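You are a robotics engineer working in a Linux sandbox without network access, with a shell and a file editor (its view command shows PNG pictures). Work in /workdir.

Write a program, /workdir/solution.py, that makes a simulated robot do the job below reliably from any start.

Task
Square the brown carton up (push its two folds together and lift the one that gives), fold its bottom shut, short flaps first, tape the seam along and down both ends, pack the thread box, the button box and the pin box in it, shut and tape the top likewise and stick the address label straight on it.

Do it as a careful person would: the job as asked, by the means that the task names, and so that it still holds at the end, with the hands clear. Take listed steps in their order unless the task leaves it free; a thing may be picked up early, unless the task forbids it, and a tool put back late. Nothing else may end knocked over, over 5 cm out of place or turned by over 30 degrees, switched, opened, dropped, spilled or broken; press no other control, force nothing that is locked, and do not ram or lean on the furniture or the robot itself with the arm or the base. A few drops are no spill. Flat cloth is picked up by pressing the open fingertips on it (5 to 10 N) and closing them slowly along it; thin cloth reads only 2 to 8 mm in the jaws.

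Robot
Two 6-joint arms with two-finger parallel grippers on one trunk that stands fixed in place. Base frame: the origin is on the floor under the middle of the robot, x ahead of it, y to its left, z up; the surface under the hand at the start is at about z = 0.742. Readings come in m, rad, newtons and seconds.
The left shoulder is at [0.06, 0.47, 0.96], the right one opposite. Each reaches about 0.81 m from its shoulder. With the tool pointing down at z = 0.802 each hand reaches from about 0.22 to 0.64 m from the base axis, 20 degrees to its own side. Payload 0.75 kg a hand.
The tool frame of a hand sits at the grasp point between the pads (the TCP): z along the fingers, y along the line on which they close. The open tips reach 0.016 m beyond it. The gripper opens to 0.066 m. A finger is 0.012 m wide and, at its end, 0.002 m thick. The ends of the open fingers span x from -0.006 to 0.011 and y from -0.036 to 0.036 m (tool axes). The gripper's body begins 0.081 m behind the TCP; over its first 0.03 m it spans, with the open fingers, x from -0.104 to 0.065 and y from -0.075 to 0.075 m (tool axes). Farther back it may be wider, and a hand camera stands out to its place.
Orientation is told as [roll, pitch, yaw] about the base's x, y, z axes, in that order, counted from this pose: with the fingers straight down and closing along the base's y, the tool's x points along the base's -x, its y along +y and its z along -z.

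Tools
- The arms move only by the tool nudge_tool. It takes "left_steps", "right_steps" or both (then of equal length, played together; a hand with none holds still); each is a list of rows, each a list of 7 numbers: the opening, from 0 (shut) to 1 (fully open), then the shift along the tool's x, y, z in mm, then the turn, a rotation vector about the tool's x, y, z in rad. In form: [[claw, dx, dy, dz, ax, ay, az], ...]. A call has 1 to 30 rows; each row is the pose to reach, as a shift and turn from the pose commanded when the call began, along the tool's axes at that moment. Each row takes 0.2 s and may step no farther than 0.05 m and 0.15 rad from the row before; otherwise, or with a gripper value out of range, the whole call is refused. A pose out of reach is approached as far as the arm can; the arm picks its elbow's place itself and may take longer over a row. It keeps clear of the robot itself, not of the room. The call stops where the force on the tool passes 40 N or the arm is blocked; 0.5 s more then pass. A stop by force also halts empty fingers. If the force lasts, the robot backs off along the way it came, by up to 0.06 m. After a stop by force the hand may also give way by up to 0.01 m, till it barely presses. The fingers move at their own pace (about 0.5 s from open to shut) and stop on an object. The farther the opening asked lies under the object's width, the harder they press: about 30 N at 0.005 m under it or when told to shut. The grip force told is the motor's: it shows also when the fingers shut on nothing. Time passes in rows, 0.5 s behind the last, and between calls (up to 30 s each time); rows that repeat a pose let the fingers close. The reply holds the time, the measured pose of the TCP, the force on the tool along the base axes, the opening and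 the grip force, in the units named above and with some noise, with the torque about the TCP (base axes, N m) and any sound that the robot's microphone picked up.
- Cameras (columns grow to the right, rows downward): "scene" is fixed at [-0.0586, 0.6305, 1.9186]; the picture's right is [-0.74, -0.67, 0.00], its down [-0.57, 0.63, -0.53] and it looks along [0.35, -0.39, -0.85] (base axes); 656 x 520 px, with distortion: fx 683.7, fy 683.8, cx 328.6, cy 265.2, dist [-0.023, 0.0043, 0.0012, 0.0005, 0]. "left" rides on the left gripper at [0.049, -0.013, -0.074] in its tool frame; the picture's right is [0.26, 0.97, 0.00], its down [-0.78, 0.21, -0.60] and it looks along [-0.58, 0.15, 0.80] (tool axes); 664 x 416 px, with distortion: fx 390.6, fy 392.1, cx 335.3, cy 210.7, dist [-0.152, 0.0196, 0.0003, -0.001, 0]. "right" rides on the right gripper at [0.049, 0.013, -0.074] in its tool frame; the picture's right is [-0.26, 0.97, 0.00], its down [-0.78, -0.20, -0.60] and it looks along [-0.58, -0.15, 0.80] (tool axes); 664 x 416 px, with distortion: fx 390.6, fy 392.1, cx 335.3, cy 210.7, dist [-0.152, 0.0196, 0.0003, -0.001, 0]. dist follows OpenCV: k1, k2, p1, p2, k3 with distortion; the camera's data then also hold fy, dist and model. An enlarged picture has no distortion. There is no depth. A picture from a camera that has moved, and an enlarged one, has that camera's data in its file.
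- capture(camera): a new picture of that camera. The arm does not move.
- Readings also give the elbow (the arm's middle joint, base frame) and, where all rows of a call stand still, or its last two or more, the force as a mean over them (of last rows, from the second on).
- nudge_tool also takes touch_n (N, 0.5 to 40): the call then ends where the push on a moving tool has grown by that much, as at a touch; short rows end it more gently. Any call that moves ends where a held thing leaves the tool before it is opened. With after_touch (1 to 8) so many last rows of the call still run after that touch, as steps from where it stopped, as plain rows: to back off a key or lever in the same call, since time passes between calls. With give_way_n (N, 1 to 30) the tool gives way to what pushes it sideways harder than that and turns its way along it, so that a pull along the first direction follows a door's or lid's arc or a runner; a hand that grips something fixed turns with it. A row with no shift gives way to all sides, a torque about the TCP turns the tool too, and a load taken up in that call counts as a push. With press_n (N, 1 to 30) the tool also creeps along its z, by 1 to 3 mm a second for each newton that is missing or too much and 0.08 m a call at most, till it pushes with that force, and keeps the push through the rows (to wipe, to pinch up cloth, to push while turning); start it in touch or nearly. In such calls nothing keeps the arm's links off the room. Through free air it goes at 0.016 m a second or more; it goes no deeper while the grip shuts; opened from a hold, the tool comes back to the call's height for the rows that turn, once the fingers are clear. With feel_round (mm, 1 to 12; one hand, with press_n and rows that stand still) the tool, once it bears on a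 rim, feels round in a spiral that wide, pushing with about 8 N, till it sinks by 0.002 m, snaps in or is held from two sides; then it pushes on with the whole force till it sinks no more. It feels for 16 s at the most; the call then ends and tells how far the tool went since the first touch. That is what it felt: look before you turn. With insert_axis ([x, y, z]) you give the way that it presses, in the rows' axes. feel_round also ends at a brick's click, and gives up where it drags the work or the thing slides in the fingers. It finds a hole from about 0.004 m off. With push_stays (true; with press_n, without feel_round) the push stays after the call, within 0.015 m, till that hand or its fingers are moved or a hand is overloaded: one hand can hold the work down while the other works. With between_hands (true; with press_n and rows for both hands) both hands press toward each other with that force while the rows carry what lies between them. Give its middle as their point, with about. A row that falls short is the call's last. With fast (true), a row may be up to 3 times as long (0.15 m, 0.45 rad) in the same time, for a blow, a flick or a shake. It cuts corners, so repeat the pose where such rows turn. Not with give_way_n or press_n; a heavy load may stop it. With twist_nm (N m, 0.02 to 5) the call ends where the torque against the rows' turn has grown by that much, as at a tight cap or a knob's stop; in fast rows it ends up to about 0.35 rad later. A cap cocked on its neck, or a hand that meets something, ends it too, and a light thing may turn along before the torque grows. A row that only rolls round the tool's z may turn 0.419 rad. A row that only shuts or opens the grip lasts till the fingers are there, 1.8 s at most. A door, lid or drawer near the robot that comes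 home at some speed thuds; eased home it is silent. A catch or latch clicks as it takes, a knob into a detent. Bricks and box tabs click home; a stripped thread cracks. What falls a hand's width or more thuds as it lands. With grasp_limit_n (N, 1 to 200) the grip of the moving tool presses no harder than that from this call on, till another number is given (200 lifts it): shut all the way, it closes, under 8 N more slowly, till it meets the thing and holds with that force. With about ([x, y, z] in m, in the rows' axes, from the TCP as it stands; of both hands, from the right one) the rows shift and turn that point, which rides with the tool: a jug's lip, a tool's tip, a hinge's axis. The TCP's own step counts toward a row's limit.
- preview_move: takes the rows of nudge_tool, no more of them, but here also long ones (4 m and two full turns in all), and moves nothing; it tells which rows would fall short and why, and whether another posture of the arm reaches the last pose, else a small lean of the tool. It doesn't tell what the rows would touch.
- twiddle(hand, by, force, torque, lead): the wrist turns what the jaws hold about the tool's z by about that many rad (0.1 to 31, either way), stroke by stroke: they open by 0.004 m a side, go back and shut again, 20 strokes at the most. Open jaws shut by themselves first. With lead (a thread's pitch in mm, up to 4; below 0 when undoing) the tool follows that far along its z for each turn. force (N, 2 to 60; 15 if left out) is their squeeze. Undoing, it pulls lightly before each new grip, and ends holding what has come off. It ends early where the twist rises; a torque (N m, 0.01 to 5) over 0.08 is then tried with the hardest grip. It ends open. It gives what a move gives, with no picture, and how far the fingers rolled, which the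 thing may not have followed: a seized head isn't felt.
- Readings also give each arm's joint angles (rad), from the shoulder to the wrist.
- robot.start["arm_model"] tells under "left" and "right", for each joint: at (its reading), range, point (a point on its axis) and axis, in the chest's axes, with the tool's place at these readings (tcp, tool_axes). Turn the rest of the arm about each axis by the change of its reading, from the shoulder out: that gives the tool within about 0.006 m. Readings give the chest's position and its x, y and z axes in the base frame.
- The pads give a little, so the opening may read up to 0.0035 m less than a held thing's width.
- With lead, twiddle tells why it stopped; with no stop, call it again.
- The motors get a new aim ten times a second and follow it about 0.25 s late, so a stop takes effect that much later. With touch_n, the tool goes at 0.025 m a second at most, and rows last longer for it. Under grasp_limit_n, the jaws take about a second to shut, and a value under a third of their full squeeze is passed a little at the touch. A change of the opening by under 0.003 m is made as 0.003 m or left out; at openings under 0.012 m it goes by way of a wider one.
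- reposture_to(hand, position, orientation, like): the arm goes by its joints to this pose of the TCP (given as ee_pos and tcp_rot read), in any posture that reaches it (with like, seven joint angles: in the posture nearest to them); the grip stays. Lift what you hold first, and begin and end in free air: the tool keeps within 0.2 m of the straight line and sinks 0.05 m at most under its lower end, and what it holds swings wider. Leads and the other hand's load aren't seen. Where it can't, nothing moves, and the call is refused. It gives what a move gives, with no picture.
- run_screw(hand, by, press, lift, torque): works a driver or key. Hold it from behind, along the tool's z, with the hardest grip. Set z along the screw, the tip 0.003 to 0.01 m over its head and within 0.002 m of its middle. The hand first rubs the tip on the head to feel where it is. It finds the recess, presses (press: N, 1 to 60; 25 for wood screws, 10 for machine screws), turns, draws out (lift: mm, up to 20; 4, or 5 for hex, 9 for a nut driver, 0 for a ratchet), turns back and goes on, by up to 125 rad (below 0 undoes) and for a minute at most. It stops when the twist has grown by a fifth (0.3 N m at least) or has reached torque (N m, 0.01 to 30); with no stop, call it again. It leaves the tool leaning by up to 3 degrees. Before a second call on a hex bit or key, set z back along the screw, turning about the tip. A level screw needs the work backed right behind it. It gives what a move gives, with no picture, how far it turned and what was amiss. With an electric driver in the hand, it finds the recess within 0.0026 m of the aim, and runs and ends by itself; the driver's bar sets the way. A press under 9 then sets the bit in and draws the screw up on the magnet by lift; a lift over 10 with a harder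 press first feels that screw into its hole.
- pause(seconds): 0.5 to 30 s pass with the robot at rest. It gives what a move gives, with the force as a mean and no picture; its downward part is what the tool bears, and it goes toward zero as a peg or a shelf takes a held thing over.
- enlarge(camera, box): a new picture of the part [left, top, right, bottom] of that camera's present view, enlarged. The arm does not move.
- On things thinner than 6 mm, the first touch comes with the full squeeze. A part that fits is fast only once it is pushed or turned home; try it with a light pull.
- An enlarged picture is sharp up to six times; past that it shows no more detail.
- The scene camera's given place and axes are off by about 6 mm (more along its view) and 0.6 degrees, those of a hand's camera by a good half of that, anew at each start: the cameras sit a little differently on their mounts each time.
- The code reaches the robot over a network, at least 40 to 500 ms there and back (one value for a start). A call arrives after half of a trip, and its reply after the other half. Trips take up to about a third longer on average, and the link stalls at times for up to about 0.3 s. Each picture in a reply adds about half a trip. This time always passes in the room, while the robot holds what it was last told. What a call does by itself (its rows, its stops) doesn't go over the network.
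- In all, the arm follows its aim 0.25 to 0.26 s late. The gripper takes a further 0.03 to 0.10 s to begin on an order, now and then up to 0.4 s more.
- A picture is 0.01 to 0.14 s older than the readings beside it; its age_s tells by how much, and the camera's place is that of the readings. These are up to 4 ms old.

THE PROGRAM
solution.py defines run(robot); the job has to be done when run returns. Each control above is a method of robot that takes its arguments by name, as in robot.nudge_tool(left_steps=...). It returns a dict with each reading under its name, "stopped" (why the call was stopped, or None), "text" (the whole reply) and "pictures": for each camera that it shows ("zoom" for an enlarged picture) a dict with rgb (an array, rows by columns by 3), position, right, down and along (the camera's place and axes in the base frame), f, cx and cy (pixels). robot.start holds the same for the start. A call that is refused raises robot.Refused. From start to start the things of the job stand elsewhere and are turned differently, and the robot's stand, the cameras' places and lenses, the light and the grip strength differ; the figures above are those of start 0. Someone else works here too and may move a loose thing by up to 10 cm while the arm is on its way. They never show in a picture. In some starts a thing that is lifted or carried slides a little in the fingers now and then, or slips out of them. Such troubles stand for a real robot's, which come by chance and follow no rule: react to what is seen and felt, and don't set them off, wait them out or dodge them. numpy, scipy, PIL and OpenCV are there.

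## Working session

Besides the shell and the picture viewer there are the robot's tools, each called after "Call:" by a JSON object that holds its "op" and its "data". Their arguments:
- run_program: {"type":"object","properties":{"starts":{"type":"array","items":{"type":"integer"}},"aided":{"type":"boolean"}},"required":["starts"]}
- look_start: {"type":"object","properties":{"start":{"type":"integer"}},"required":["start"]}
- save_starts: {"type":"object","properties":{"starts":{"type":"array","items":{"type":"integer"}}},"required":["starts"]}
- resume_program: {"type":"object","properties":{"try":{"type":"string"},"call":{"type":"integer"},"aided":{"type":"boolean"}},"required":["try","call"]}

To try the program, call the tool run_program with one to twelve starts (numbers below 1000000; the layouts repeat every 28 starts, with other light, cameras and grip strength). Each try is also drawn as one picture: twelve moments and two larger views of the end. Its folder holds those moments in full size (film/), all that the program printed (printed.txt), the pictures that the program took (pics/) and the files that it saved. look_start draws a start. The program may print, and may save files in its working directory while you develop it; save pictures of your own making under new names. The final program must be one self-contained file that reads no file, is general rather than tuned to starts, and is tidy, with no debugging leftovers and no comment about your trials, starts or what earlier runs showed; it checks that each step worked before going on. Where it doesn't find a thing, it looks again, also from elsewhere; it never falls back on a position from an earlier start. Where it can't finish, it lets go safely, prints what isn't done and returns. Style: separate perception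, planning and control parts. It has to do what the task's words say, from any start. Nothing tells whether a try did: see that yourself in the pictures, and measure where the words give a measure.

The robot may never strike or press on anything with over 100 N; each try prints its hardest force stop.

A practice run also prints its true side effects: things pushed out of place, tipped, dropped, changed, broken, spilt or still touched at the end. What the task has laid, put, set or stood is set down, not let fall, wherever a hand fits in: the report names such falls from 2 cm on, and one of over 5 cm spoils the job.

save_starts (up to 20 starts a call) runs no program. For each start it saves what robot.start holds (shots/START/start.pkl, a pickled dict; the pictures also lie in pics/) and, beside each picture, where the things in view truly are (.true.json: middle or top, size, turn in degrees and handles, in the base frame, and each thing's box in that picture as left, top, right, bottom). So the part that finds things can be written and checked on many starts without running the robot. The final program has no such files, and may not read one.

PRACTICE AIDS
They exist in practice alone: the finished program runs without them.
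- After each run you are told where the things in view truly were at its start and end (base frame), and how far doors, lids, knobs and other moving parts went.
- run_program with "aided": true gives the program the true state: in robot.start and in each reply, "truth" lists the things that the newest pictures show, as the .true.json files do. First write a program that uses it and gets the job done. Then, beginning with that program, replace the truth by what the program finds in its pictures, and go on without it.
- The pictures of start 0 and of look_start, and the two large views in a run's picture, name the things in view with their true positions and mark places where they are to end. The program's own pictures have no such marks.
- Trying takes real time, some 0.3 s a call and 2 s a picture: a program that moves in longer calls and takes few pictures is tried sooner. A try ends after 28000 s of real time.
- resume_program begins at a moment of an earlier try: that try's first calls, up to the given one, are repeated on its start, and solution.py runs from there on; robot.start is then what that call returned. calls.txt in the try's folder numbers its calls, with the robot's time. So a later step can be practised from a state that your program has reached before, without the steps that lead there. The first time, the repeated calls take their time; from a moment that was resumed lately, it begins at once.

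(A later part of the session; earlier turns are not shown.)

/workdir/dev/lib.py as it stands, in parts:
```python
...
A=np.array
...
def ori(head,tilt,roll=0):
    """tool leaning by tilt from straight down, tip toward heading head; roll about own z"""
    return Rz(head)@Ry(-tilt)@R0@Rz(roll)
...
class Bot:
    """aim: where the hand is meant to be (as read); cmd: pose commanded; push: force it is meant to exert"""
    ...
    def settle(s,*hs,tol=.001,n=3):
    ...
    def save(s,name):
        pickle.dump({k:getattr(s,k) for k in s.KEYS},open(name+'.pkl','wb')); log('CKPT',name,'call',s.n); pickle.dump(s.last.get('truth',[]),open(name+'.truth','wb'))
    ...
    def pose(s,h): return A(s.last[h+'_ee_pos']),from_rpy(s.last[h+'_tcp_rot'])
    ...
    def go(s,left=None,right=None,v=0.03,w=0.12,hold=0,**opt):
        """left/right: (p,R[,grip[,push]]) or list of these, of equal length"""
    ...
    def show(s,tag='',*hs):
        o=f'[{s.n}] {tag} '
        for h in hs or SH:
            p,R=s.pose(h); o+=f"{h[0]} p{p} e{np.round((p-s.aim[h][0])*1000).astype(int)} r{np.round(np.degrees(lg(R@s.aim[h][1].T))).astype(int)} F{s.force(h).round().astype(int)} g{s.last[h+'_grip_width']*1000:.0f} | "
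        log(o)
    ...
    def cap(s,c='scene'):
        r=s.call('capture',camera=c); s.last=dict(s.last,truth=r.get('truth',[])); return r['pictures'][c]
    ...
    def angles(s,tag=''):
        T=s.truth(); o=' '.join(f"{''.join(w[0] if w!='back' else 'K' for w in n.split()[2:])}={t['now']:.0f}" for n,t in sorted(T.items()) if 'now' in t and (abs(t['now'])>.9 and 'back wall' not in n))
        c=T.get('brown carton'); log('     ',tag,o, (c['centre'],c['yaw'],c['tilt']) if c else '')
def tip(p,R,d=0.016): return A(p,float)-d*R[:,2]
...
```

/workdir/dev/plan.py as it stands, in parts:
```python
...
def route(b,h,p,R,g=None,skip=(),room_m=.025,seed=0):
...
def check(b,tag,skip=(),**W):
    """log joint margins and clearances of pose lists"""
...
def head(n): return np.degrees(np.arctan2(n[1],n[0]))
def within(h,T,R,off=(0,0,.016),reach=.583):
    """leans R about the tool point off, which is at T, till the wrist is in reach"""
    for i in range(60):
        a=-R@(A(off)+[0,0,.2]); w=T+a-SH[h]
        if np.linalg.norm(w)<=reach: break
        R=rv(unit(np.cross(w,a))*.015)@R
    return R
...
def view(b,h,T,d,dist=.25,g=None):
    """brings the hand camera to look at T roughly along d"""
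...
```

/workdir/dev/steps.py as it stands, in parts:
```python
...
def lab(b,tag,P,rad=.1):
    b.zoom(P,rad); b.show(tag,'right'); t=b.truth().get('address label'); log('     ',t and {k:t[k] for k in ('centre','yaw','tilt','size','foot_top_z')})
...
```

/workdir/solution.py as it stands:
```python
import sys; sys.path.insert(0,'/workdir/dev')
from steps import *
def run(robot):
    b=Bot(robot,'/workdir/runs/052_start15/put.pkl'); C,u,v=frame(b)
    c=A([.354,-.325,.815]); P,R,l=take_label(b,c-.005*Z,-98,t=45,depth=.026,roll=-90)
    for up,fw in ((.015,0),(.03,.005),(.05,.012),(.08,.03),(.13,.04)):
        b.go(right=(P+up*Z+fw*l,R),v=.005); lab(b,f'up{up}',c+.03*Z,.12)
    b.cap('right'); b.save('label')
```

View /workdir/view/a.png

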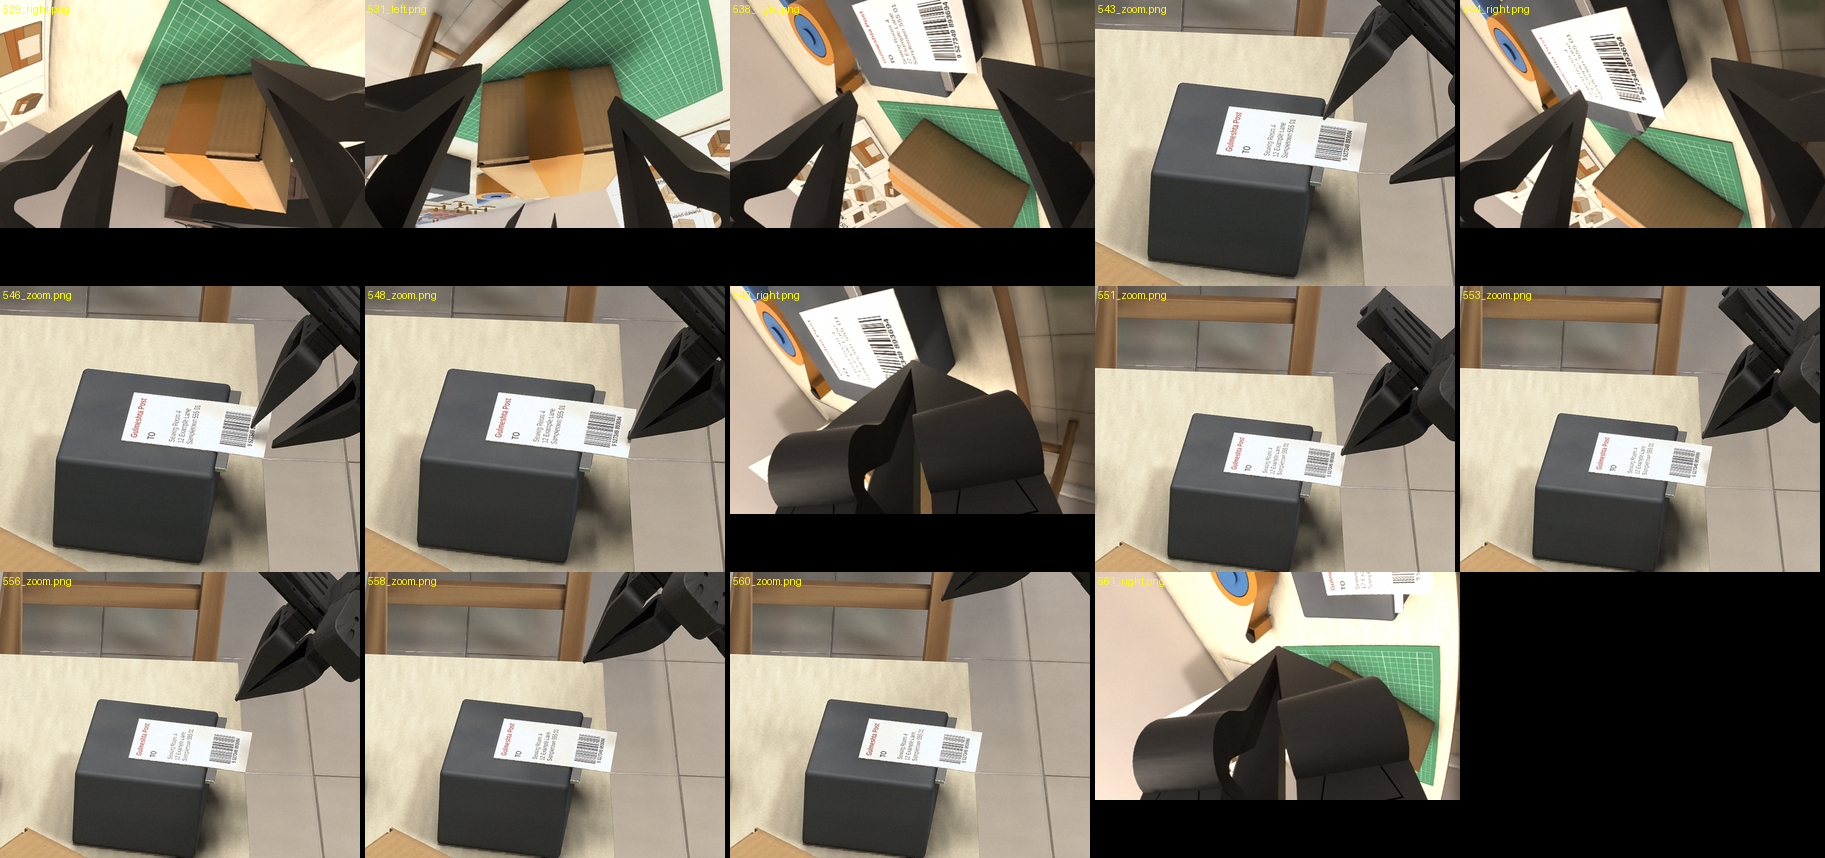

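```bash
cd /workdir; sed -i "s/C,u,v=frame(b)/C,u,v=b.mem['C']/" solution.py; python dev/fake.py 15
```

```text
dry run ok
```

Call:
{"op": "resume_program", "data": {"try": "052_start15", "call": 463, "aided": true}}

```text
start 15: the program ran to its end; ended at 738 s after 27 calls; force stops 0; side effects: pc label is still touched; picture: runs/055_start15/film.png
truly, at the start (base frame, m): brown carton middle [0.463, 0.07, 0.744], turned -90.0 degrees; thread box middle [0.415, 0.301, 0.757], turned -29.0 degrees; brown carton inside top [0.421, 0.07, 0.815], turned -90.0 degrees; button box middle [0.637, 0.262, 0.756], turned -46.0 degrees; pin box middle [0.379, 0.451, 0.753], turned -121.0 degrees; address label middle [0.354, -0.325, 0.815], turned -98.0 degrees; brown carton back bottom flap middle [0.378, -0.07, 0.753], turned to 0.0 degrees (shut 90.0, open 0.0); brown carton left bottom flap middle [0.383, 0.1, 0.75], turned to 0.0 degrees (shut 90.0, open 0.0); brown carton front bottom flap middle [0.379, 0.07, 0.744], turned to 0.0 degrees (shut 90.0, open 0.0); brown carton back wall middle [0.462, -0.07, 0.753], turned to 178.0 degrees (shut 90.0, open 0.0); brown carton left wall middle [0.463, 0.1, 0.75], turned to 2.0 degrees (shut 90.0, open 0.0); brown carton left top flap middle [0.543, 0.099, 0.75], turned to 0.0 degrees (shut 90.0, open 0.0); brown carton back top flap middle [0.546, -0.071, 0.753], turned to 0.0 degrees (shut 90.0, open 0.0); brown carton front top flap middle [0.547, 0.069, 0.744], turned to 0.0 degrees (shut 90.0, open 0.0); label feeder middle [0.386, -0.329, 0.777], turned -98.0 degrees
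truly, at the end (base frame, m): brown carton middle [0.49, 0.016, 0.792], turned -36.0 degrees; address label middle [0.381, -0.325, 0.915], turned -102.0 degrees; label feeder middle [0.387, -0.329, 0.777], turned -98.0 degrees; brown carton back wall middle [0.406, -0.1, 0.792], turned to 90.4 degrees (shut 90.0, open 0.0); brown carton back top flap middle [0.427, -0.072, 0.84], turned to 90.3 degrees (shut 90.0, open 0.0); brown carton right top flap middle [0.502, -0.081, 0.836], turned to 90.0 degrees (shut 90.0, open 0.0); blue tape gun middle [0.593, -0.394, 0.769], turned 101.0 degrees; brown carton right wall middle [0.53, -0.102, 0.792], turned to 89.6 degrees (shut 90.0, open 0.0); brown carton back bottom flap middle [0.427, -0.072, 0.744], turned to 90.0 degrees (shut 90.0, open 0.0); brown carton left top flap middle [0.395, -0.003, 0.836], turned to 90.0 degrees (shut 90.0, open 0.0); brown carton front top flap middle [0.469, -0.013, 0.84], turned to 90.3 degrees (shut 90.0, open 0.0); brown carton left wall middle [0.366, 0.018, 0.792], turned to 89.6 degrees (shut 90.0, open 0.0)
truly, parts that move: brown carton back bottom flap turns from 90 (shut) to 0 (open) degrees: 0 at the start, 0 to 90 on the way, 90 at the end; brown carton left bottom flap turns from 90 (shut) to 0 (open) degrees: 0 at the start, 0 to 0 on the way, 0 at the end; brown carton front bottom flap turns from 90 (shut) to 0 (open) degrees: 0 at the start, 0 to 0 on the way, 0 at the end; brown carton back wall turns from 90 (shut) to 0 (open) degrees: 178 at the start, 90.4 to 178 on the way, 90.4 at the end; brown carton left wall turns from 90 (shut) to 0 (open) degrees: 2 at the start, 2 to 89.6 on the way, 89.6 at the end; brown carton left top flap turns from 90 (shut)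 to 0 (open) degrees: 0 at the start, 0 to 90 on the way, 90 at the end; brown carton back top flap turns from 90 (shut) to 0 (open) degrees: 0 at the start, 0 to 90.3 on the way, 90.3 at the end; brown carton front top flap turns from 90 (shut) to 0 (open) degrees: 0 at the start, 0 to 90.3 on the way, 90.3 at the end
```

```bash
cd /workdir; dev/L 200 | grep -v check ; dev/V 4 .65 'zoom|right|left' 12
```

```text
/workdir/runs/055_start15
[473] at r p[ 0.3182 -0.3192  0.8225] e[-1  1  1] r[0 0 0] F[ 4  4 -8] g66 | 
      {'centre': [0.354, -0.325, 0.815], 'yaw': -98.0, 'tilt': 0, 'size': [0.062, 0.1, 0.0], 'foot_top_z': [0.814, 0.816]}
[476] half r p[ 0.3188 -0.3203  0.8245] e[0 0 3] r[0 0 0] F[2 1 0] g20 | 
      {'centre': [0.354, -0.325, 0.815], 'yaw': -98.0, 'tilt': 0, 'size': [0.062, 0.1, 0.0], 'foot_top_z': [0.814, 0.816]}
[478] shut r p[ 0.3208 -0.317   0.8321] e[ 2  3 11] r[ 0 -1  1] F[-7 -6 20] g7 | 
      {'centre': [0.356, -0.327, 0.82], 'yaw': -103.0, 'tilt': 0, 'size': [0.062, 0.1, 0.0], 'foot_top_z': [0.815, 0.824]}
[481] up0.015 r p[ 0.3257 -0.3187  0.8425] e[7 1 6] r[ 0 -1  0] F[ 9 -1 -3] g0 | 
      {'centre': [0.359, -0.328, 0.827], 'yaw': -103.0, 'tilt': 0, 'size': [0.062, 0.1, 0.0], 'foot_top_z': [0.815, 0.839]}
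[483] up0.03 r p[ 0.3223 -0.3171  0.8516] e[-2  4  0] r[0 0 0] F[-2  0 -8] g0 | 
      {'centre': [0.356, -0.326, 0.832], 'yaw': -103.0, 'tilt': 15, 'size': [0.062, 0.1, 0.0], 'foot_top_z': [0.815, 0.848]}
[485] up0.05 r p[ 0.3309 -0.3175  0.8719] e[0 4 1] r[1 0 1] F[-1  1 -7] g0 | 
      {'centre': [0.362, -0.325, 0.842], 'yaw': -103.0, 'tilt': 32, 'size': [0.062, 0.1, 0.0], 'foot_top_z': [0.815, 0.869]}
[487] up0.08 r p[ 0.3481 -0.3167  0.9044] e[-1  8  3] r[1 0 1] F[ 1  2 -6] g0 | 
      {'centre': [0.371, -0.321, 0.863], 'yaw': -102.0, 'tilt': 53, 'size': [0.062, 0.1, 0.0], 'foot_top_z': [0.824, 0.903]}
[489] up0.13 r p[ 0.3559 -0.3213  0.9542] e[-3  4  3] r[1 0 1] F[ 0  1 -6] g0 | 
      {'centre': [0.381, -0.325, 0.915], 'yaw': -102.0, 'tilt': 53, 'size': [0.062, 0.1, 0.0], 'foot_top_z': [0.876, 0.955]}
CKPT label call 490
```

View /workdir/view/a.png

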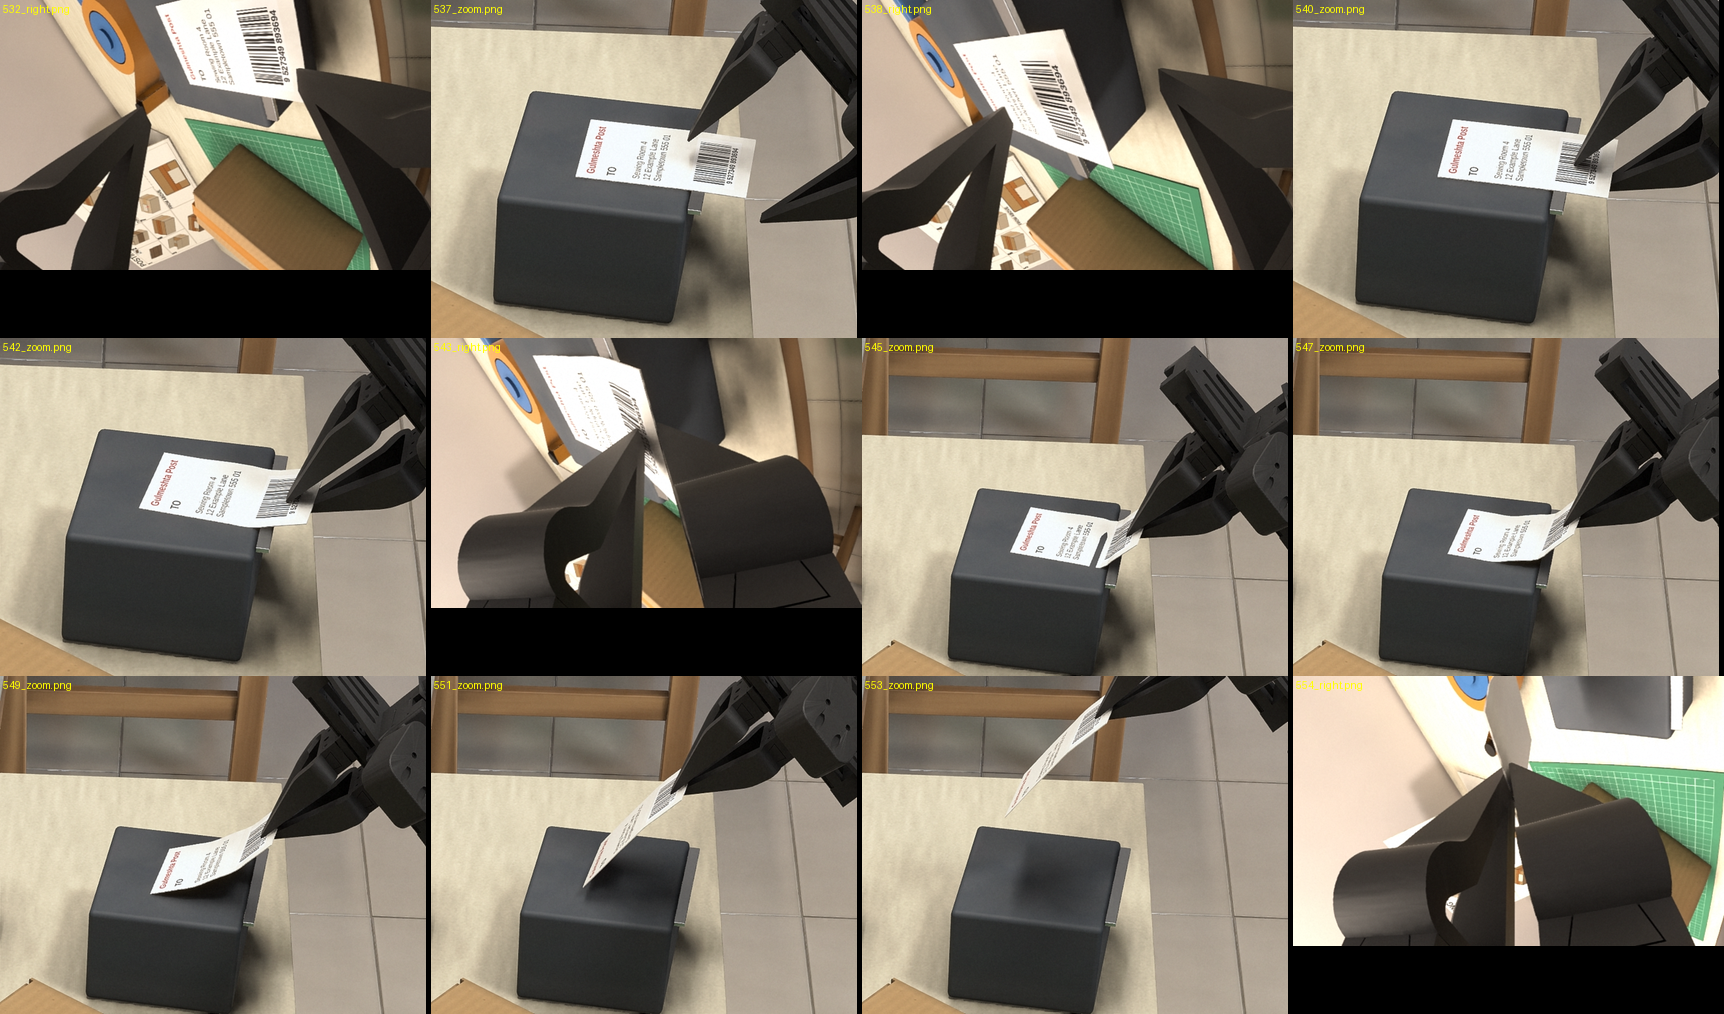

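```bash
cd /workdir
cat > solution.py <<'E'
import sys; sys.path.insert(0,'/workdir/dev')
from steps import *
def run(robot):
    b=Bot(robot,'/workdir/runs/055_start15/label.pkl'); C,u,v=b.mem['C']; C=C+.002*Z
    t=dict(centre=[0.381,-0.325,0.915],yaw=-102); p,R=b.pose('right'); T=p+.016*R[:,2]
    def at(s,z,t,g=0): R=ori(head(u)+4,90-t,-90); return tip(C+s*u-.03*v+z*Z,R),R,g
    def G(tag,L,**k):
        check(b,tag,right=L); b.go(right=L,v=.006,w=.06,**k); lab(b,tag,C,.13)
    b.mem['heldright']=A([[0,0,.06,.05]]); route(b,'right',*at(-.02,.09,35)); b.mem.pop('heldright'); b.settle('right'); lab(b,'over',C,.13)
    G('touch',[at(-.018,.052,35)]); G('low',[at(-.026,.03,30)]); G('flat',[at(-.031,.012,25)]); G('flatter',[at(-.032,.006,22)]); b.save('laid')
    G('open',[at(-.031,.012,22,.18)],hold=3); G('back',[at(-.05,.012,22,.18)]); G('back2',[at(-.075,.014,22,.18)]); G('up',[at(-.075,.06,30,.18)]); b.save('free')
    for s,e in ((.0,.045),(.0,-.048)):
        R=ori(head(v),25,0); a=C-.03*v
        route(b,'right',tip(a+s*u+.03*Z,R),R,0); b.settle('right'); b.go(right=[(tip(a+s*u,R),R,0,0*Z),(tip(a+s*u,R),R,0,-5*Z),(tip(a+e*u,R),R,0,-5*Z)],v=.006); lab(b,'wipe',C,.13); b.go(right=(tip(a+e*u+.04*Z,R),R,0,0*Z))
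    view(b,'right',C-.03*v,.7*v-.5*Z,.18,1.); lab(b,'end',C,.13)
E
python dev/fake.py 15; cat /tmp/fake/log.txt | cut -c1-200 | grep check
```

```text
dry run ok
   check touch right margin 0.38 pitch 1.52 [(48, 'back top flap'), (52, 'left top flap'), (57, 'front top flap')]
   check low right margin 0.3 pitch 1.54 [(25, 'back top flap'), (29, 'left top flap'), (36, 'left wall')]
   check flat right margin 0.23 pitch 1.58 [(6, 'back top flap'), (10, 'left top flap'), (13, 'left wall')]
   check flatter right margin 0.19 pitch 1.6 [(-1, 'back top flap'), (2, 'left top flap'), (5, 'left wall')]
   check open right margin 0.2 pitch 1.6 [(0, 'back top flap'), (3, 'left top flap'), (4, 'left wall')]
   check back right margin 0.18 pitch 1.64 [(0, 'back top flap'), (1, 'left wall'), (3, 'left top flap')]
   check back2 right margin 0.14 pitch 1.7 [(2, 'back top flap'), (4, 'left wall'), (6, 'left top flap')]
   check up right margin 0.28 pitch 1.68 [(50, 'back top flap'), (53, 'left wall'), (54, 'left top flap')]
```

Call:
{"op": "resume_program", "data": {"try": "055_start15", "call": 490, "aided": true}}

```text
start 15: the program ran to its end; ended at 783 s after 38 calls; force stops 0; side effects: pc label is still touched; pc label does not stay where it was left; picture: runs/056_start15/film.png
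truly, at the start (base frame, m): brown carton middle [0.463, 0.07, 0.744], turned -90.0 degrees; thread box middle [0.415, 0.301, 0.757], turned -29.0 degrees; brown carton inside top [0.421, 0.07, 0.815], turned -90.0 degrees; button box middle [0.637, 0.262, 0.756], turned -46.0 degrees; pin box middle [0.379, 0.451, 0.753], turned -121.0 degrees; address label middle [0.354, -0.325, 0.815], turned -98.0 degrees; brown carton back bottom flap middle [0.378, -0.07, 0.753], turned to 0.0 degrees (shut 90.0, open 0.0); brown carton left bottom flap middle [0.383, 0.1, 0.75], turned to 0.0 degrees (shut 90.0, open 0.0); brown carton front bottom flap middle [0.379, 0.07, 0.744], turned to 0.0 degrees (shut 90.0, open 0.0); brown carton back wall middle [0.462, -0.07, 0.753], turned to 178.0 degrees (shut 90.0, open 0.0); brown carton left wall middle [0.463, 0.1, 0.75], turned to 2.0 degrees (shut 90.0, open 0.0); brown carton left top flap middle [0.543, 0.099, 0.75], turned to 0.0 degrees (shut 90.0, open 0.0); brown carton back top flap middle [0.546, -0.071, 0.753], turned to 0.0 degrees (shut 90.0, open 0.0); brown carton front top flap middle [0.547, 0.069, 0.744], turned to 0.0 degrees (shut 90.0, open 0.0); label feeder middle [0.386, -0.329, 0.777], turned -98.0 degrees
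truly, at the end (base frame, m): brown carton middle [0.211, 0.378, 0.05], turned -25.0 degrees; address label middle [0.387, -0.123, 0.817], turned -72.0 degrees; label feeder middle [0.387, -0.329, 0.777], turned -98.0 degrees; blue tape gun middle [0.593, -0.394, 0.769], turned 101.0 degrees
truly, parts that move: brown carton back bottom flap turns from 90 (shut) to 0 (open) degrees: 0 at the start, 0 to 90 on the way, 90 at the end; brown carton left bottom flap turns from 90 (shut) to 0 (open) degrees: 0 at the start, 0 to 0 on the way, 0 at the end; brown carton front bottom flap turns from 90 (shut) to 0 (open) degrees: 0 at the start, 0 to 90 on the way, 90 at the end; brown carton back wall turns from 90 (shut) to 0 (open) degrees: 178 at the start, 90.4 to 178 on the way, 90.4 at the end; brown carton left wall turns from 90 (shut) to 0 (open) degrees: 2 at the start, 2 to 89.6 on the way, 89.6 at the end; brown carton left top flap turns from 90 (shut) to 0 (open) degrees: 0 at the start, 0 to 90 on the way, 90 at the end; brown carton back top flap turns from 90 (shut) to 0 (open) degrees: 0 at the start, 0 to 90.3 on the way, 90.3 at the end; brown carton front top flap turns from 90 (shut) to 0 (open) degrees: 0 at the start, 0 to 90.3 on the way, 90.3 at the end
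```

```bash
cd /workdir; dev/L 200 | grep -v check ; dev/V 5 .55 'zoom|right|left' 14
```

```text
/workdir/runs/056_start15
[495] over r p[ 0.402  -0.0473  0.9409] e[-1  0  0] r[0 0 0] F[0 1 2] g0 | 
      {'centre': [0.425, -0.067, 0.907], 'yaw': -127.0, 'tilt': 45, 'size': [0.062, 0.1, 0.0], 'foot_top_z': [0.873, 0.941]}
[497] touch r p[ 0.4042 -0.0471  0.9038] e[0 2 1] r[0 0 0] F[0 2 4] g0 | 
      {'centre': [0.429, -0.068, 0.873], 'yaw': -127.0, 'tilt': 39, 'size': [0.062, 0.1, 0.0], 'foot_top_z': [0.842, 0.905]}
[499] low r p[ 0.3981 -0.0427  0.8799] e[1 1 0] r[0 0 0] F[ -4 -14   3] g0 | 
      {'centre': [0.428, -0.067, 0.861], 'yaw': -127.0, 'tilt': 21, 'size': [0.062, 0.1, 0.0], 'foot_top_z': [0.842, 0.881]}
[501] flat r p[ 0.395  -0.0396  0.8613] e[2 1 1] r[0 0 0] F[ -6 -14   2] g0 | 
      {'centre': [0.427, -0.066, 0.852], 'yaw': -127.0, 'tilt': 5, 'size': [0.062, 0.1, 0.0], 'foot_top_z': [0.842, 0.862]}
[503] flatter r p[ 0.3948 -0.0382  0.8563] e[3 1 2] r[0 0 0] F[ -3 -14   5] g0 | 
      {'centre': [0.427, -0.064, 0.849], 'yaw': -127.0, 'tilt': 2, 'size': [0.062, 0.1, 0.0], 'foot_top_z': [0.842, 0.857]}
CKPT laid call 503
[505] open r p[ 0.3941 -0.0402  0.8579] e[ 1  0 -2] r[-1 -1  0] F[ 6 19 -8] g12 | 
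      {'centre': [0.425, -0.065, 0.847], 'yaw': -126.0, 'tilt': 1, 'size': [0.062, 0.1, 0.0], 'foot_top_z': [0.842, 0.852]}
[507] back r p[ 0.3812 -0.0295  0.8592] e[ 4  0 -1] r[0 0 0] F[ -4 -16   3] g12 | 
      {'centre': [0.41, -0.056, 0.847], 'yaw': -129.0, 'tilt': 8, 'size': [0.062, 0.1, 0.0], 'foot_top_z': [0.842, 0.853]}
[509] back2 r p[ 0.3613 -0.0143  0.8618] e[4 0 0] r[0 0 0] F[ -2 -18   4] g12 | 
      {'centre': [0.387, -0.043, 0.849], 'yaw': -134.0, 'tilt': 11, 'size': [0.062, 0.1, 0.0], 'foot_top_z': [0.842, 0.856]}
[511] up r p[ 0.3585 -0.0148  0.9043] e[ 1  0 -6] r[-1  0  1] F[ 1  4 -6] g12 | 
      {'centre': [0.377, -0.043, 0.872], 'yaw': -142.0, 'tilt': 53, 'size': [0.062, 0.1, 0.0], 'foot_top_z': [0.842, 0.902]}
CKPT free call 511
   ! 512 ['heard: thud, thud, thud']
[517] wipe r p[ 0.4594 -0.0991  0.8529] e[-3 -1 -4] r[0 1 0] F[-9 -6  1] g0 | 
      {'centre': [0.454, -0.097, 0.799], 'yaw': -129.0, 'tilt': 91, 'size': [0.062, 0.1, 0.0], 'foot_top_z': [0.748, 0.851]}
[524] wipe r p[ 0.3849 -0.0446  0.849 ] e[-3 -1 -8] r[-1  1  0] F[ 7 10 -4] g0 | 
      {'centre': [0.378, -0.041, 0.797], 'yaw': -129.0, 'tilt': 92, 'size': [0.062, 0.1, 0.0], 'foot_top_z': [0.746, 0.848]}
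[528] end r p[ 0.3907 -0.1245  0.8867] e[-2 -3 -4] r[-1  0  0] F[ 6  8 -3] g66 | 
      {'centre': [0.386, -0.125, 0.816], 'yaw': -73.0, 'tilt': 68, 'size': [0.062, 0.1, 0.0], 'foot_top_z': [0.766, 0.867]}
```

View /workdir/view/a.png

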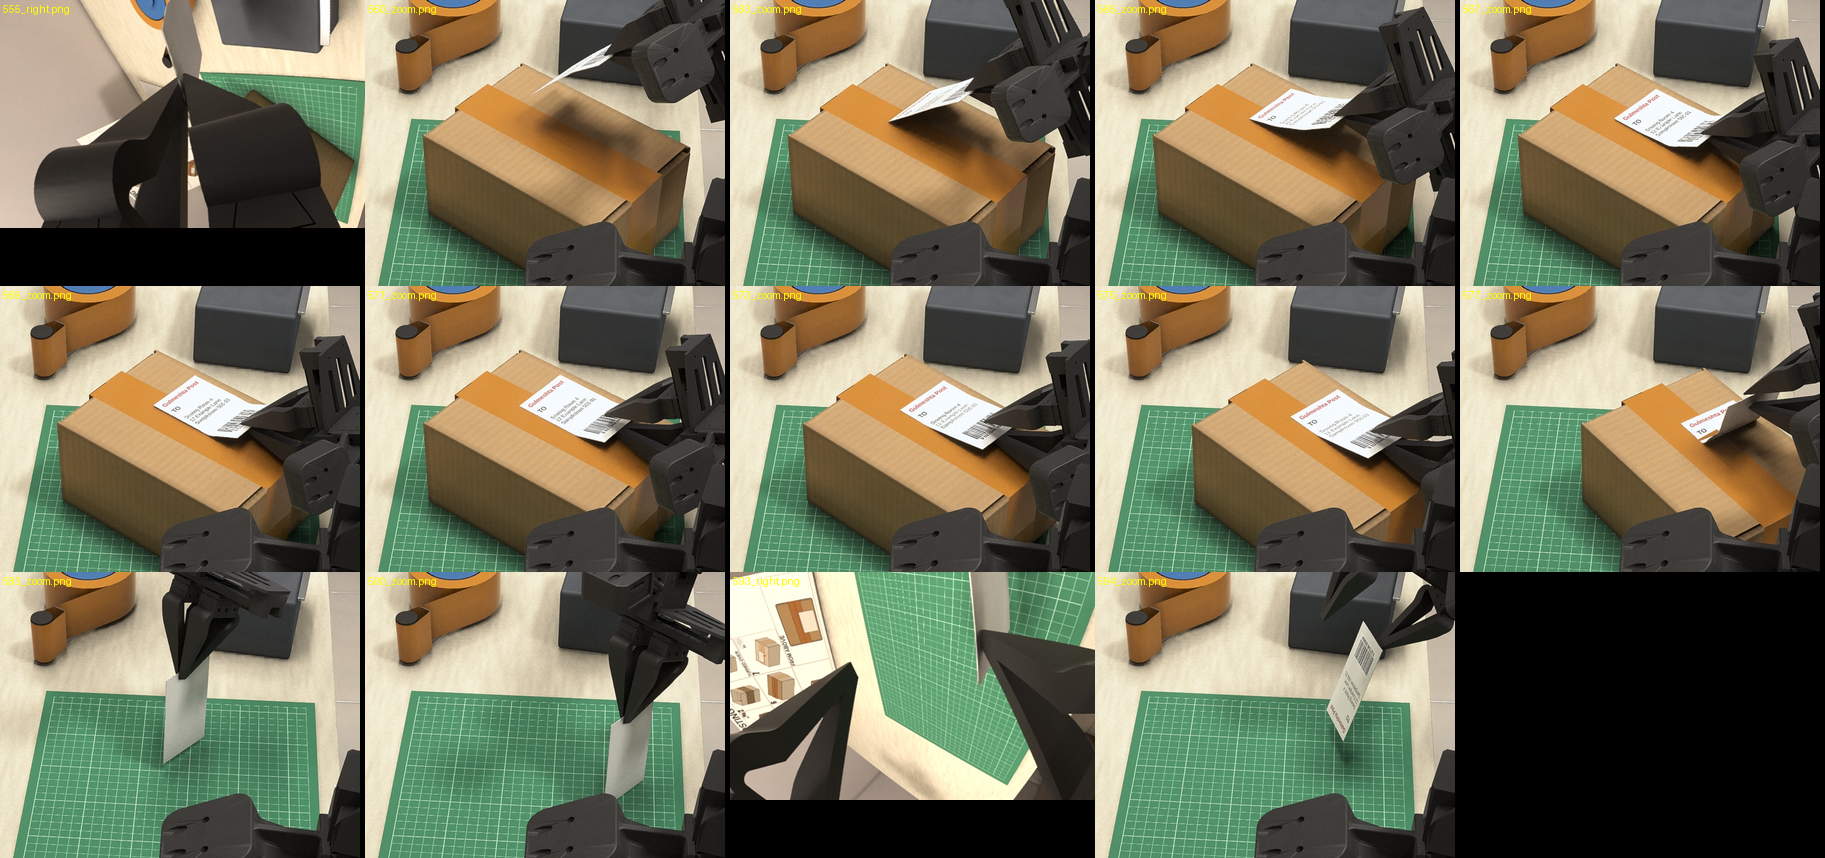

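```bash
cd /workdir
cat > solution.py <<'E'
import sys; sys.path.insert(0,'/workdir/dev')
from steps import *
def run(robot):
    b=Bot(robot,'/workdir/runs/056_start15/laid.pkl'); C,u,v=b.mem['C']; C=C+.002*Z
    def at(s,z,t,g=0): R=ori(head(u)+4,90-t,-90); return tip(C+s*u-.03*v+z*Z,R),R,g
    def G(tag,L,**k):
        check(b,tag,right=L); b.go(right=L,v=.004,w=.06,**k); lab(b,tag,C,.13); b.angles()
    a=C-.03*v; R=within('left',a+.05*Z,ori(head(-v),40,-90)); on=lambda s,z,F=0: (tip(a+s*u+z*Z,R),R,0,-F*Z)
    route(b,'left',*on(-.005,.05)[:3],room_m=.012); b.settle('left'); b.go(left=[on(-.005,.02),on(-.005,0,4),on(-.005,0,12)],v=.01); check(b,'l',left=[on(-.005,0)]); lab(b,'held',C,.13); b.show('')
    G('open',[at(-.031,.010,22,.15)],hold=3)
    for s in (-.04,-.05,-.06,-.07): G(f'back{s}',[at(s,.010,22,.15)])
    b.cap('right'); b.save('free')
    b.go(left=on(-.04,0,8),v=.005); lab(b,'wipe',C,.13); G('up',[at(-.085,.05,30,.15)]); b.go(left=on(.042,0,8),v=.005); b.go(left=on(.042,0,0)); b.go(left=on(.042,.06,0)); lab(b,'end',C,.13)
E
python dev/fake.py 15; cat /tmp/fake/log.txt | cut -c1-200 | grep check
```

```text
   check l left margin 0.25 pitch 1.08 [(-3, 'back top flap'), (7, 'front top flap'), (14, 'left top flap')]
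   check open right margin 0.2 pitch 1.6 [(-1, 'back top flap'), (2, 'left top flap'), (4, 'left wall')]
   check back-0.04 right margin 0.19 pitch 1.62 [(-1, 'back top flap'), (0, 'left wall'), (2, 'left top flap')]
   check back-0.05 right margin 0.17 pitch 1.64 [(-1, 'back top flap'), (0, 'left wall'), (2, 'left top flap')]
   check back-0.06 right margin 0.16 pitch 1.66 [(0, 'back top flap'), (1, 'left wall'), (3, 'left top flap')]
   check back-0.07 right margin 0.14 pitch 1.68 [(0, 'back top flap'), (1, 'left wall'), (3, 'left top flap')]
   check up right margin 0.25 pitch 1.69 [(17, 'arm'), (41, 'back top flap'), (43, 'left wall')]Traceback (most recent call last):
  File "/workdir/dev/fake.py", line 43, in <module>
    runpy.run_path('/workdir/solution.py')['run'](Robot(int(sys.argv[1]) if len(sys.argv)>1 else 15)); print('dry run ok')
    ~~~~~~~~~~~~~~~~~~~~~~~~~~~~~~~~~~~~~~~~~~~~~^^^^^^^^^^^^^^^^^^^^^^^^^^^^^^^^^^^^^^^^^^^^^^^^^^^^
  File "/workdir/solution.py", line 13, in run
    b.go(left=on(-.04,0,8),v=.005); lab(b,'wipe',C,.13); G('up',[at(-.085,.05,30,.15)]); b.go(left=on(.042,0,8),v=.005); b.go(left=on(.042,0,0)); b.go(left=on(.042,.06,0)); lab(b,'end',C,.13)
                                                                                         ~~~~^^^^^^^^^^^^^^^^^^^^^^^^^^
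  File "/workdir/dev/lib.py", line 113, in go
    if q2 is None or (q2<LO).any() or (q2>HI).any(): raise RuntimeError(f'{h} unreachable row {i}/{len(path[h])} {p} {q2}')
                                                     ^^^^^^^^^^^^^^^^^^^^^^^^^^^^^^^^^^^^^^^^^^^^^^^^^^^^^^^^^^^^^^^^^^^^^^
RuntimeError: left unreachable row 13/17 [ 0.4562 -0.072   0.8536] [-0.7508  1.2337  0.3531 -0.7197  1.2712 -0.079 ]
```

```bash
cd /workdir; sed -i "s/a=C-.03\*v; R=within('left',a+.05\*Z,/a=C-.022*v; R=within('left',a+.05*Z+.04*u,/" solution.py; python dev/fake.py 15
```

```text
dry run ok
```

Call:
{"op": "resume_program", "data": {"try": "056_start15", "call": 503, "aided": true}}

```text
start 15: the program ran to its end; ended at 781 s after 25 calls; force stops 0; side effects: none; picture: runs/057_start15/film.png
truly, at the start (base frame, m): brown carton middle [0.463, 0.07, 0.744], turned -90.0 degrees; thread box middle [0.415, 0.301, 0.757], turned -29.0 degrees; brown carton inside top [0.421, 0.07, 0.815], turned -90.0 degrees; button box middle [0.637, 0.262, 0.756], turned -46.0 degrees; pin box middle [0.379, 0.451, 0.753], turned -121.0 degrees; address label middle [0.354, -0.325, 0.815], turned -98.0 degrees; brown carton back bottom flap middle [0.378, -0.07, 0.753], turned to 0.0 degrees (shut 90.0, open 0.0); brown carton left bottom flap middle [0.383, 0.1, 0.75], turned to 0.0 degrees (shut 90.0, open 0.0); brown carton front bottom flap middle [0.379, 0.07, 0.744], turned to 0.0 degrees (shut 90.0, open 0.0); brown carton back wall middle [0.462, -0.07, 0.753], turned to 178.0 degrees (shut 90.0, open 0.0); brown carton left wall middle [0.463, 0.1, 0.75], turned to 2.0 degrees (shut 90.0, open 0.0); brown carton left top flap middle [0.543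, 0.099, 0.75], turned to 0.0 degrees (shut 90.0, open 0.0); brown carton back top flap middle [0.546, -0.071, 0.753], turned to 0.0 degrees (shut 90.0, open 0.0); brown carton front top flap middle [0.547, 0.069, 0.744], turned to 0.0 degrees (shut 90.0, open 0.0); label feeder middle [0.386, -0.329, 0.777], turned -98.0 degrees
truly, at the end (base frame, m): brown carton middle [0.491, 0.017, 0.792], turned -36.0 degrees; button box middle [0.414, 0.014, 0.765], turned -128.0 degrees; address label middle [0.426, -0.064, 0.842], turned -127.0 degrees; brown carton back top flap middle [0.428, -0.072, 0.84], turned to 90.3 degrees (shut 90.0, open 0.0); brown carton right top flap middle [0.503, -0.081, 0.836], turned to 90.0 degrees (shut 90.0, open 0.0); brown carton left top flap middle [0.395, -0.003, 0.836], turned to 90.0 degrees (shut 90.0, open 0.0); brown carton front top flap middle [0.47, -0.012, 0.84], turned to 90.3 degrees (shut 90.0, open 0.0); brown carton left wall middle [0.366, 0.017, 0.792], turned to 89.6 degrees (shut 90.0, open 0.0); brown carton back wall middle [0.408, -0.101, 0.792], turned to 90.4 degrees (shut 90.0, open 0.0); brown carton right wall middle [0.532, -0.101, 0.792], turned to 89.6 degrees (shut 90.0, open 0.0); brown carton front bottom flap middle [0.47, -0.012, 0.744], turned to 90.0 degrees (shut 90.0, open 0.0); label feeder middle [0.387, -0.329, 0.777], turned -98.0 degrees; blue tape gun middle [0.593, -0.394, 0.769], turned 101.0 degrees; carton leaflet middle [0.849, 0.067, 0.873], turned -98.0 degrees
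truly, parts that move: brown carton back bottom flap turns from 90 (shut) to 0 (open) degrees: 0 at the start, 0 to 90 on the way, 90 at the end; brown carton left bottom flap turns from 90 (shut) to 0 (open) degrees: 0 at the start, 0 to 0 on the way, 0 at the end; brown carton front bottom flap turns from 90 (shut) to 0 (open) degrees: 0 at the start, 0 to 90 on the way, 90 at the end; brown carton back wall turns from 90 (shut) to 0 (open) degrees: 178 at the start, 90.4 to 178 on the way, 90.4 at the end; brown carton left wall turns from 90 (shut) to 0 (open) degrees: 2 at the start, 2 to 89.6 on the way, 89.6 at the end; brown carton left top flap turns from 90 (shut) to 0 (open) degrees: 0 at the start, 0 to 90 on the way, 90 at the end; brown carton back top flap turns from 90 (shut) to 0 (open) degrees: 0 at the start, 0 to 90.3 on the way, 90.3 at the end; brown carton front top flap turns from 90 (shut) to 0 (open) degrees: 0 at the start, 0 to 90.3 on the way, 90.3 at the end
```

```bash
cd /workdir; dev/L 200 | grep -v check ; dev/V 5 .55 'zoom|right|left' 9
```

```text
/workdir/runs/057_start15
[509] held r p[ 0.3948 -0.0381  0.8556] e[3 2 2] r[0 0 0] F[1 0 3] g0 | 
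      {'centre': [0.427, -0.064, 0.849], 'yaw': -127.0, 'tilt': 1, 'size': [0.062, 0.1, 0.0], 'foot_top_z': [0.842, 0.856]}
[509]  l p[ 0.4326 -0.0461  0.8604] e[ 1 -1  8] r[-1 -1  0] F[ 5 -4 19] g0 | r p[ 0.3948 -0.0381  0.8556] e[3 2 2] r[0 0 0] F[1 0 3] g0 | 
[511] open r p[ 0.3948 -0.0395  0.8564] e[ 2  1 -2] r[-1  0  1] F[ 6 17 -7] g10 | 
      {'centre': [0.426, -0.064, 0.847], 'yaw': -127.0, 'tilt': 0, 'size': [0.062, 0.1, 0.0], 'foot_top_z': [0.841, 0.852]}
       Kbf=90 Ktf=90 fbf=90 ftf=90 ltf=90 lw=90 rtf=90 rw=90 ([0.49, 0.018, 0.792], -36.0, 90)
[513] back-0.04 r p[ 0.3874 -0.0348  0.8573] e[ 2  0 -1] r[0 0 0] F[ -4 -16   4] g10 | 
      {'centre': [0.426, -0.064, 0.845], 'yaw': -127.0, 'tilt': 0, 'size': [0.062, 0.1, 0.0], 'foot_top_z': [0.841, 0.849]}
       Kbf=90 Ktf=90 fbf=90 ftf=90 ltf=90 lw=90 rtf=90 rw=90 ([0.49, 0.018, 0.792], -36.0, 90)
[515] back-0.05 r p[ 0.38   -0.0279  0.8577] e[3 1 0] r[0 0 0] F[ -3 -15   3] g10 | 
      {'centre': [0.426, -0.064, 0.844], 'yaw': -127.0, 'tilt': 0, 'size': [0.062, 0.1, 0.0], 'foot_top_z': [0.841, 0.848]}
       Kbf=90 Ktf=90 fbf=90 ftf=90 ltf=90 lw=90 rtf=90 rw=90 ([0.49, 0.018, 0.792], -36.0, 90)
[517] back-0.06 r p[ 0.3717 -0.0228  0.8576] e[2 0 0] r[0 0 0] F[ -3 -16   5] g10 | 
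      {'centre': [0.426, -0.064, 0.844], 'yaw': -127.0, 'tilt': 0, 'size': [0.062, 0.1, 0.0], 'foot_top_z': [0.841, 0.847]}
       Kbf=90 Ktf=90 fbf=90 ftf=90 ltf=90 lw=90 rtf=90 rw=90 ([0.49, 0.018, 0.792], -36.0, 90)
[519] back-0.07 r p[ 0.3633 -0.0167  0.8575] e[2 1 0] r[0 0 0] F[ -4 -17   4] g10 | 
      {'centre': [0.426, -0.064, 0.844], 'yaw': -127.0, 'tilt': 0, 'size': [0.062, 0.1, 0.0], 'foot_top_z': [0.841, 0.847]}
       Kbf=90 Ktf=90 fbf=90 ftf=90 ltf=90 lw=90 rtf=90 rw=90 ([0.49, 0.018, 0.792], -36.0, 90)
CKPT free call 520
[522] wipe r p[ 0.3632 -0.0166  0.8575] e[2 1 0] r[0 0 0] F[ -3 -15   4] g10 | 
      {'centre': [0.425, -0.063, 0.842], 'yaw': -127.0, 'tilt': 0, 'size': [0.062, 0.1, 0.0], 'foot_top_z': [0.841, 0.843]}
[524] up r p[ 0.35   -0.0075  0.897 ] e[ 0  1 -3] r[0 0 0] F[ 3 12 -5] g10 | 
      {'centre': [0.425, -0.063, 0.842], 'yaw': -127.0, 'tilt': 0, 'size': [0.062, 0.1, 0.0], 'foot_top_z': [0.841, 0.843]}
       Ktf=90 fbf=90 ftf=90 ltf=90 lw=90 rtf=90 rw=90 ([0.49, 0.018, 0.792], -36.0, 90)
[528] end r p[ 0.3497 -0.0072  0.899 ] e[ 0  2 -1] r[0 0 0] F[ 2 10 -4] g10 | 
      {'centre': [0.426, -0.064, 0.842], 'yaw': -127.0, 'tilt': 0, 'size': [0.062, 0.1, 0.0], 'foot_top_z': [0.841, 0.843]}
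```

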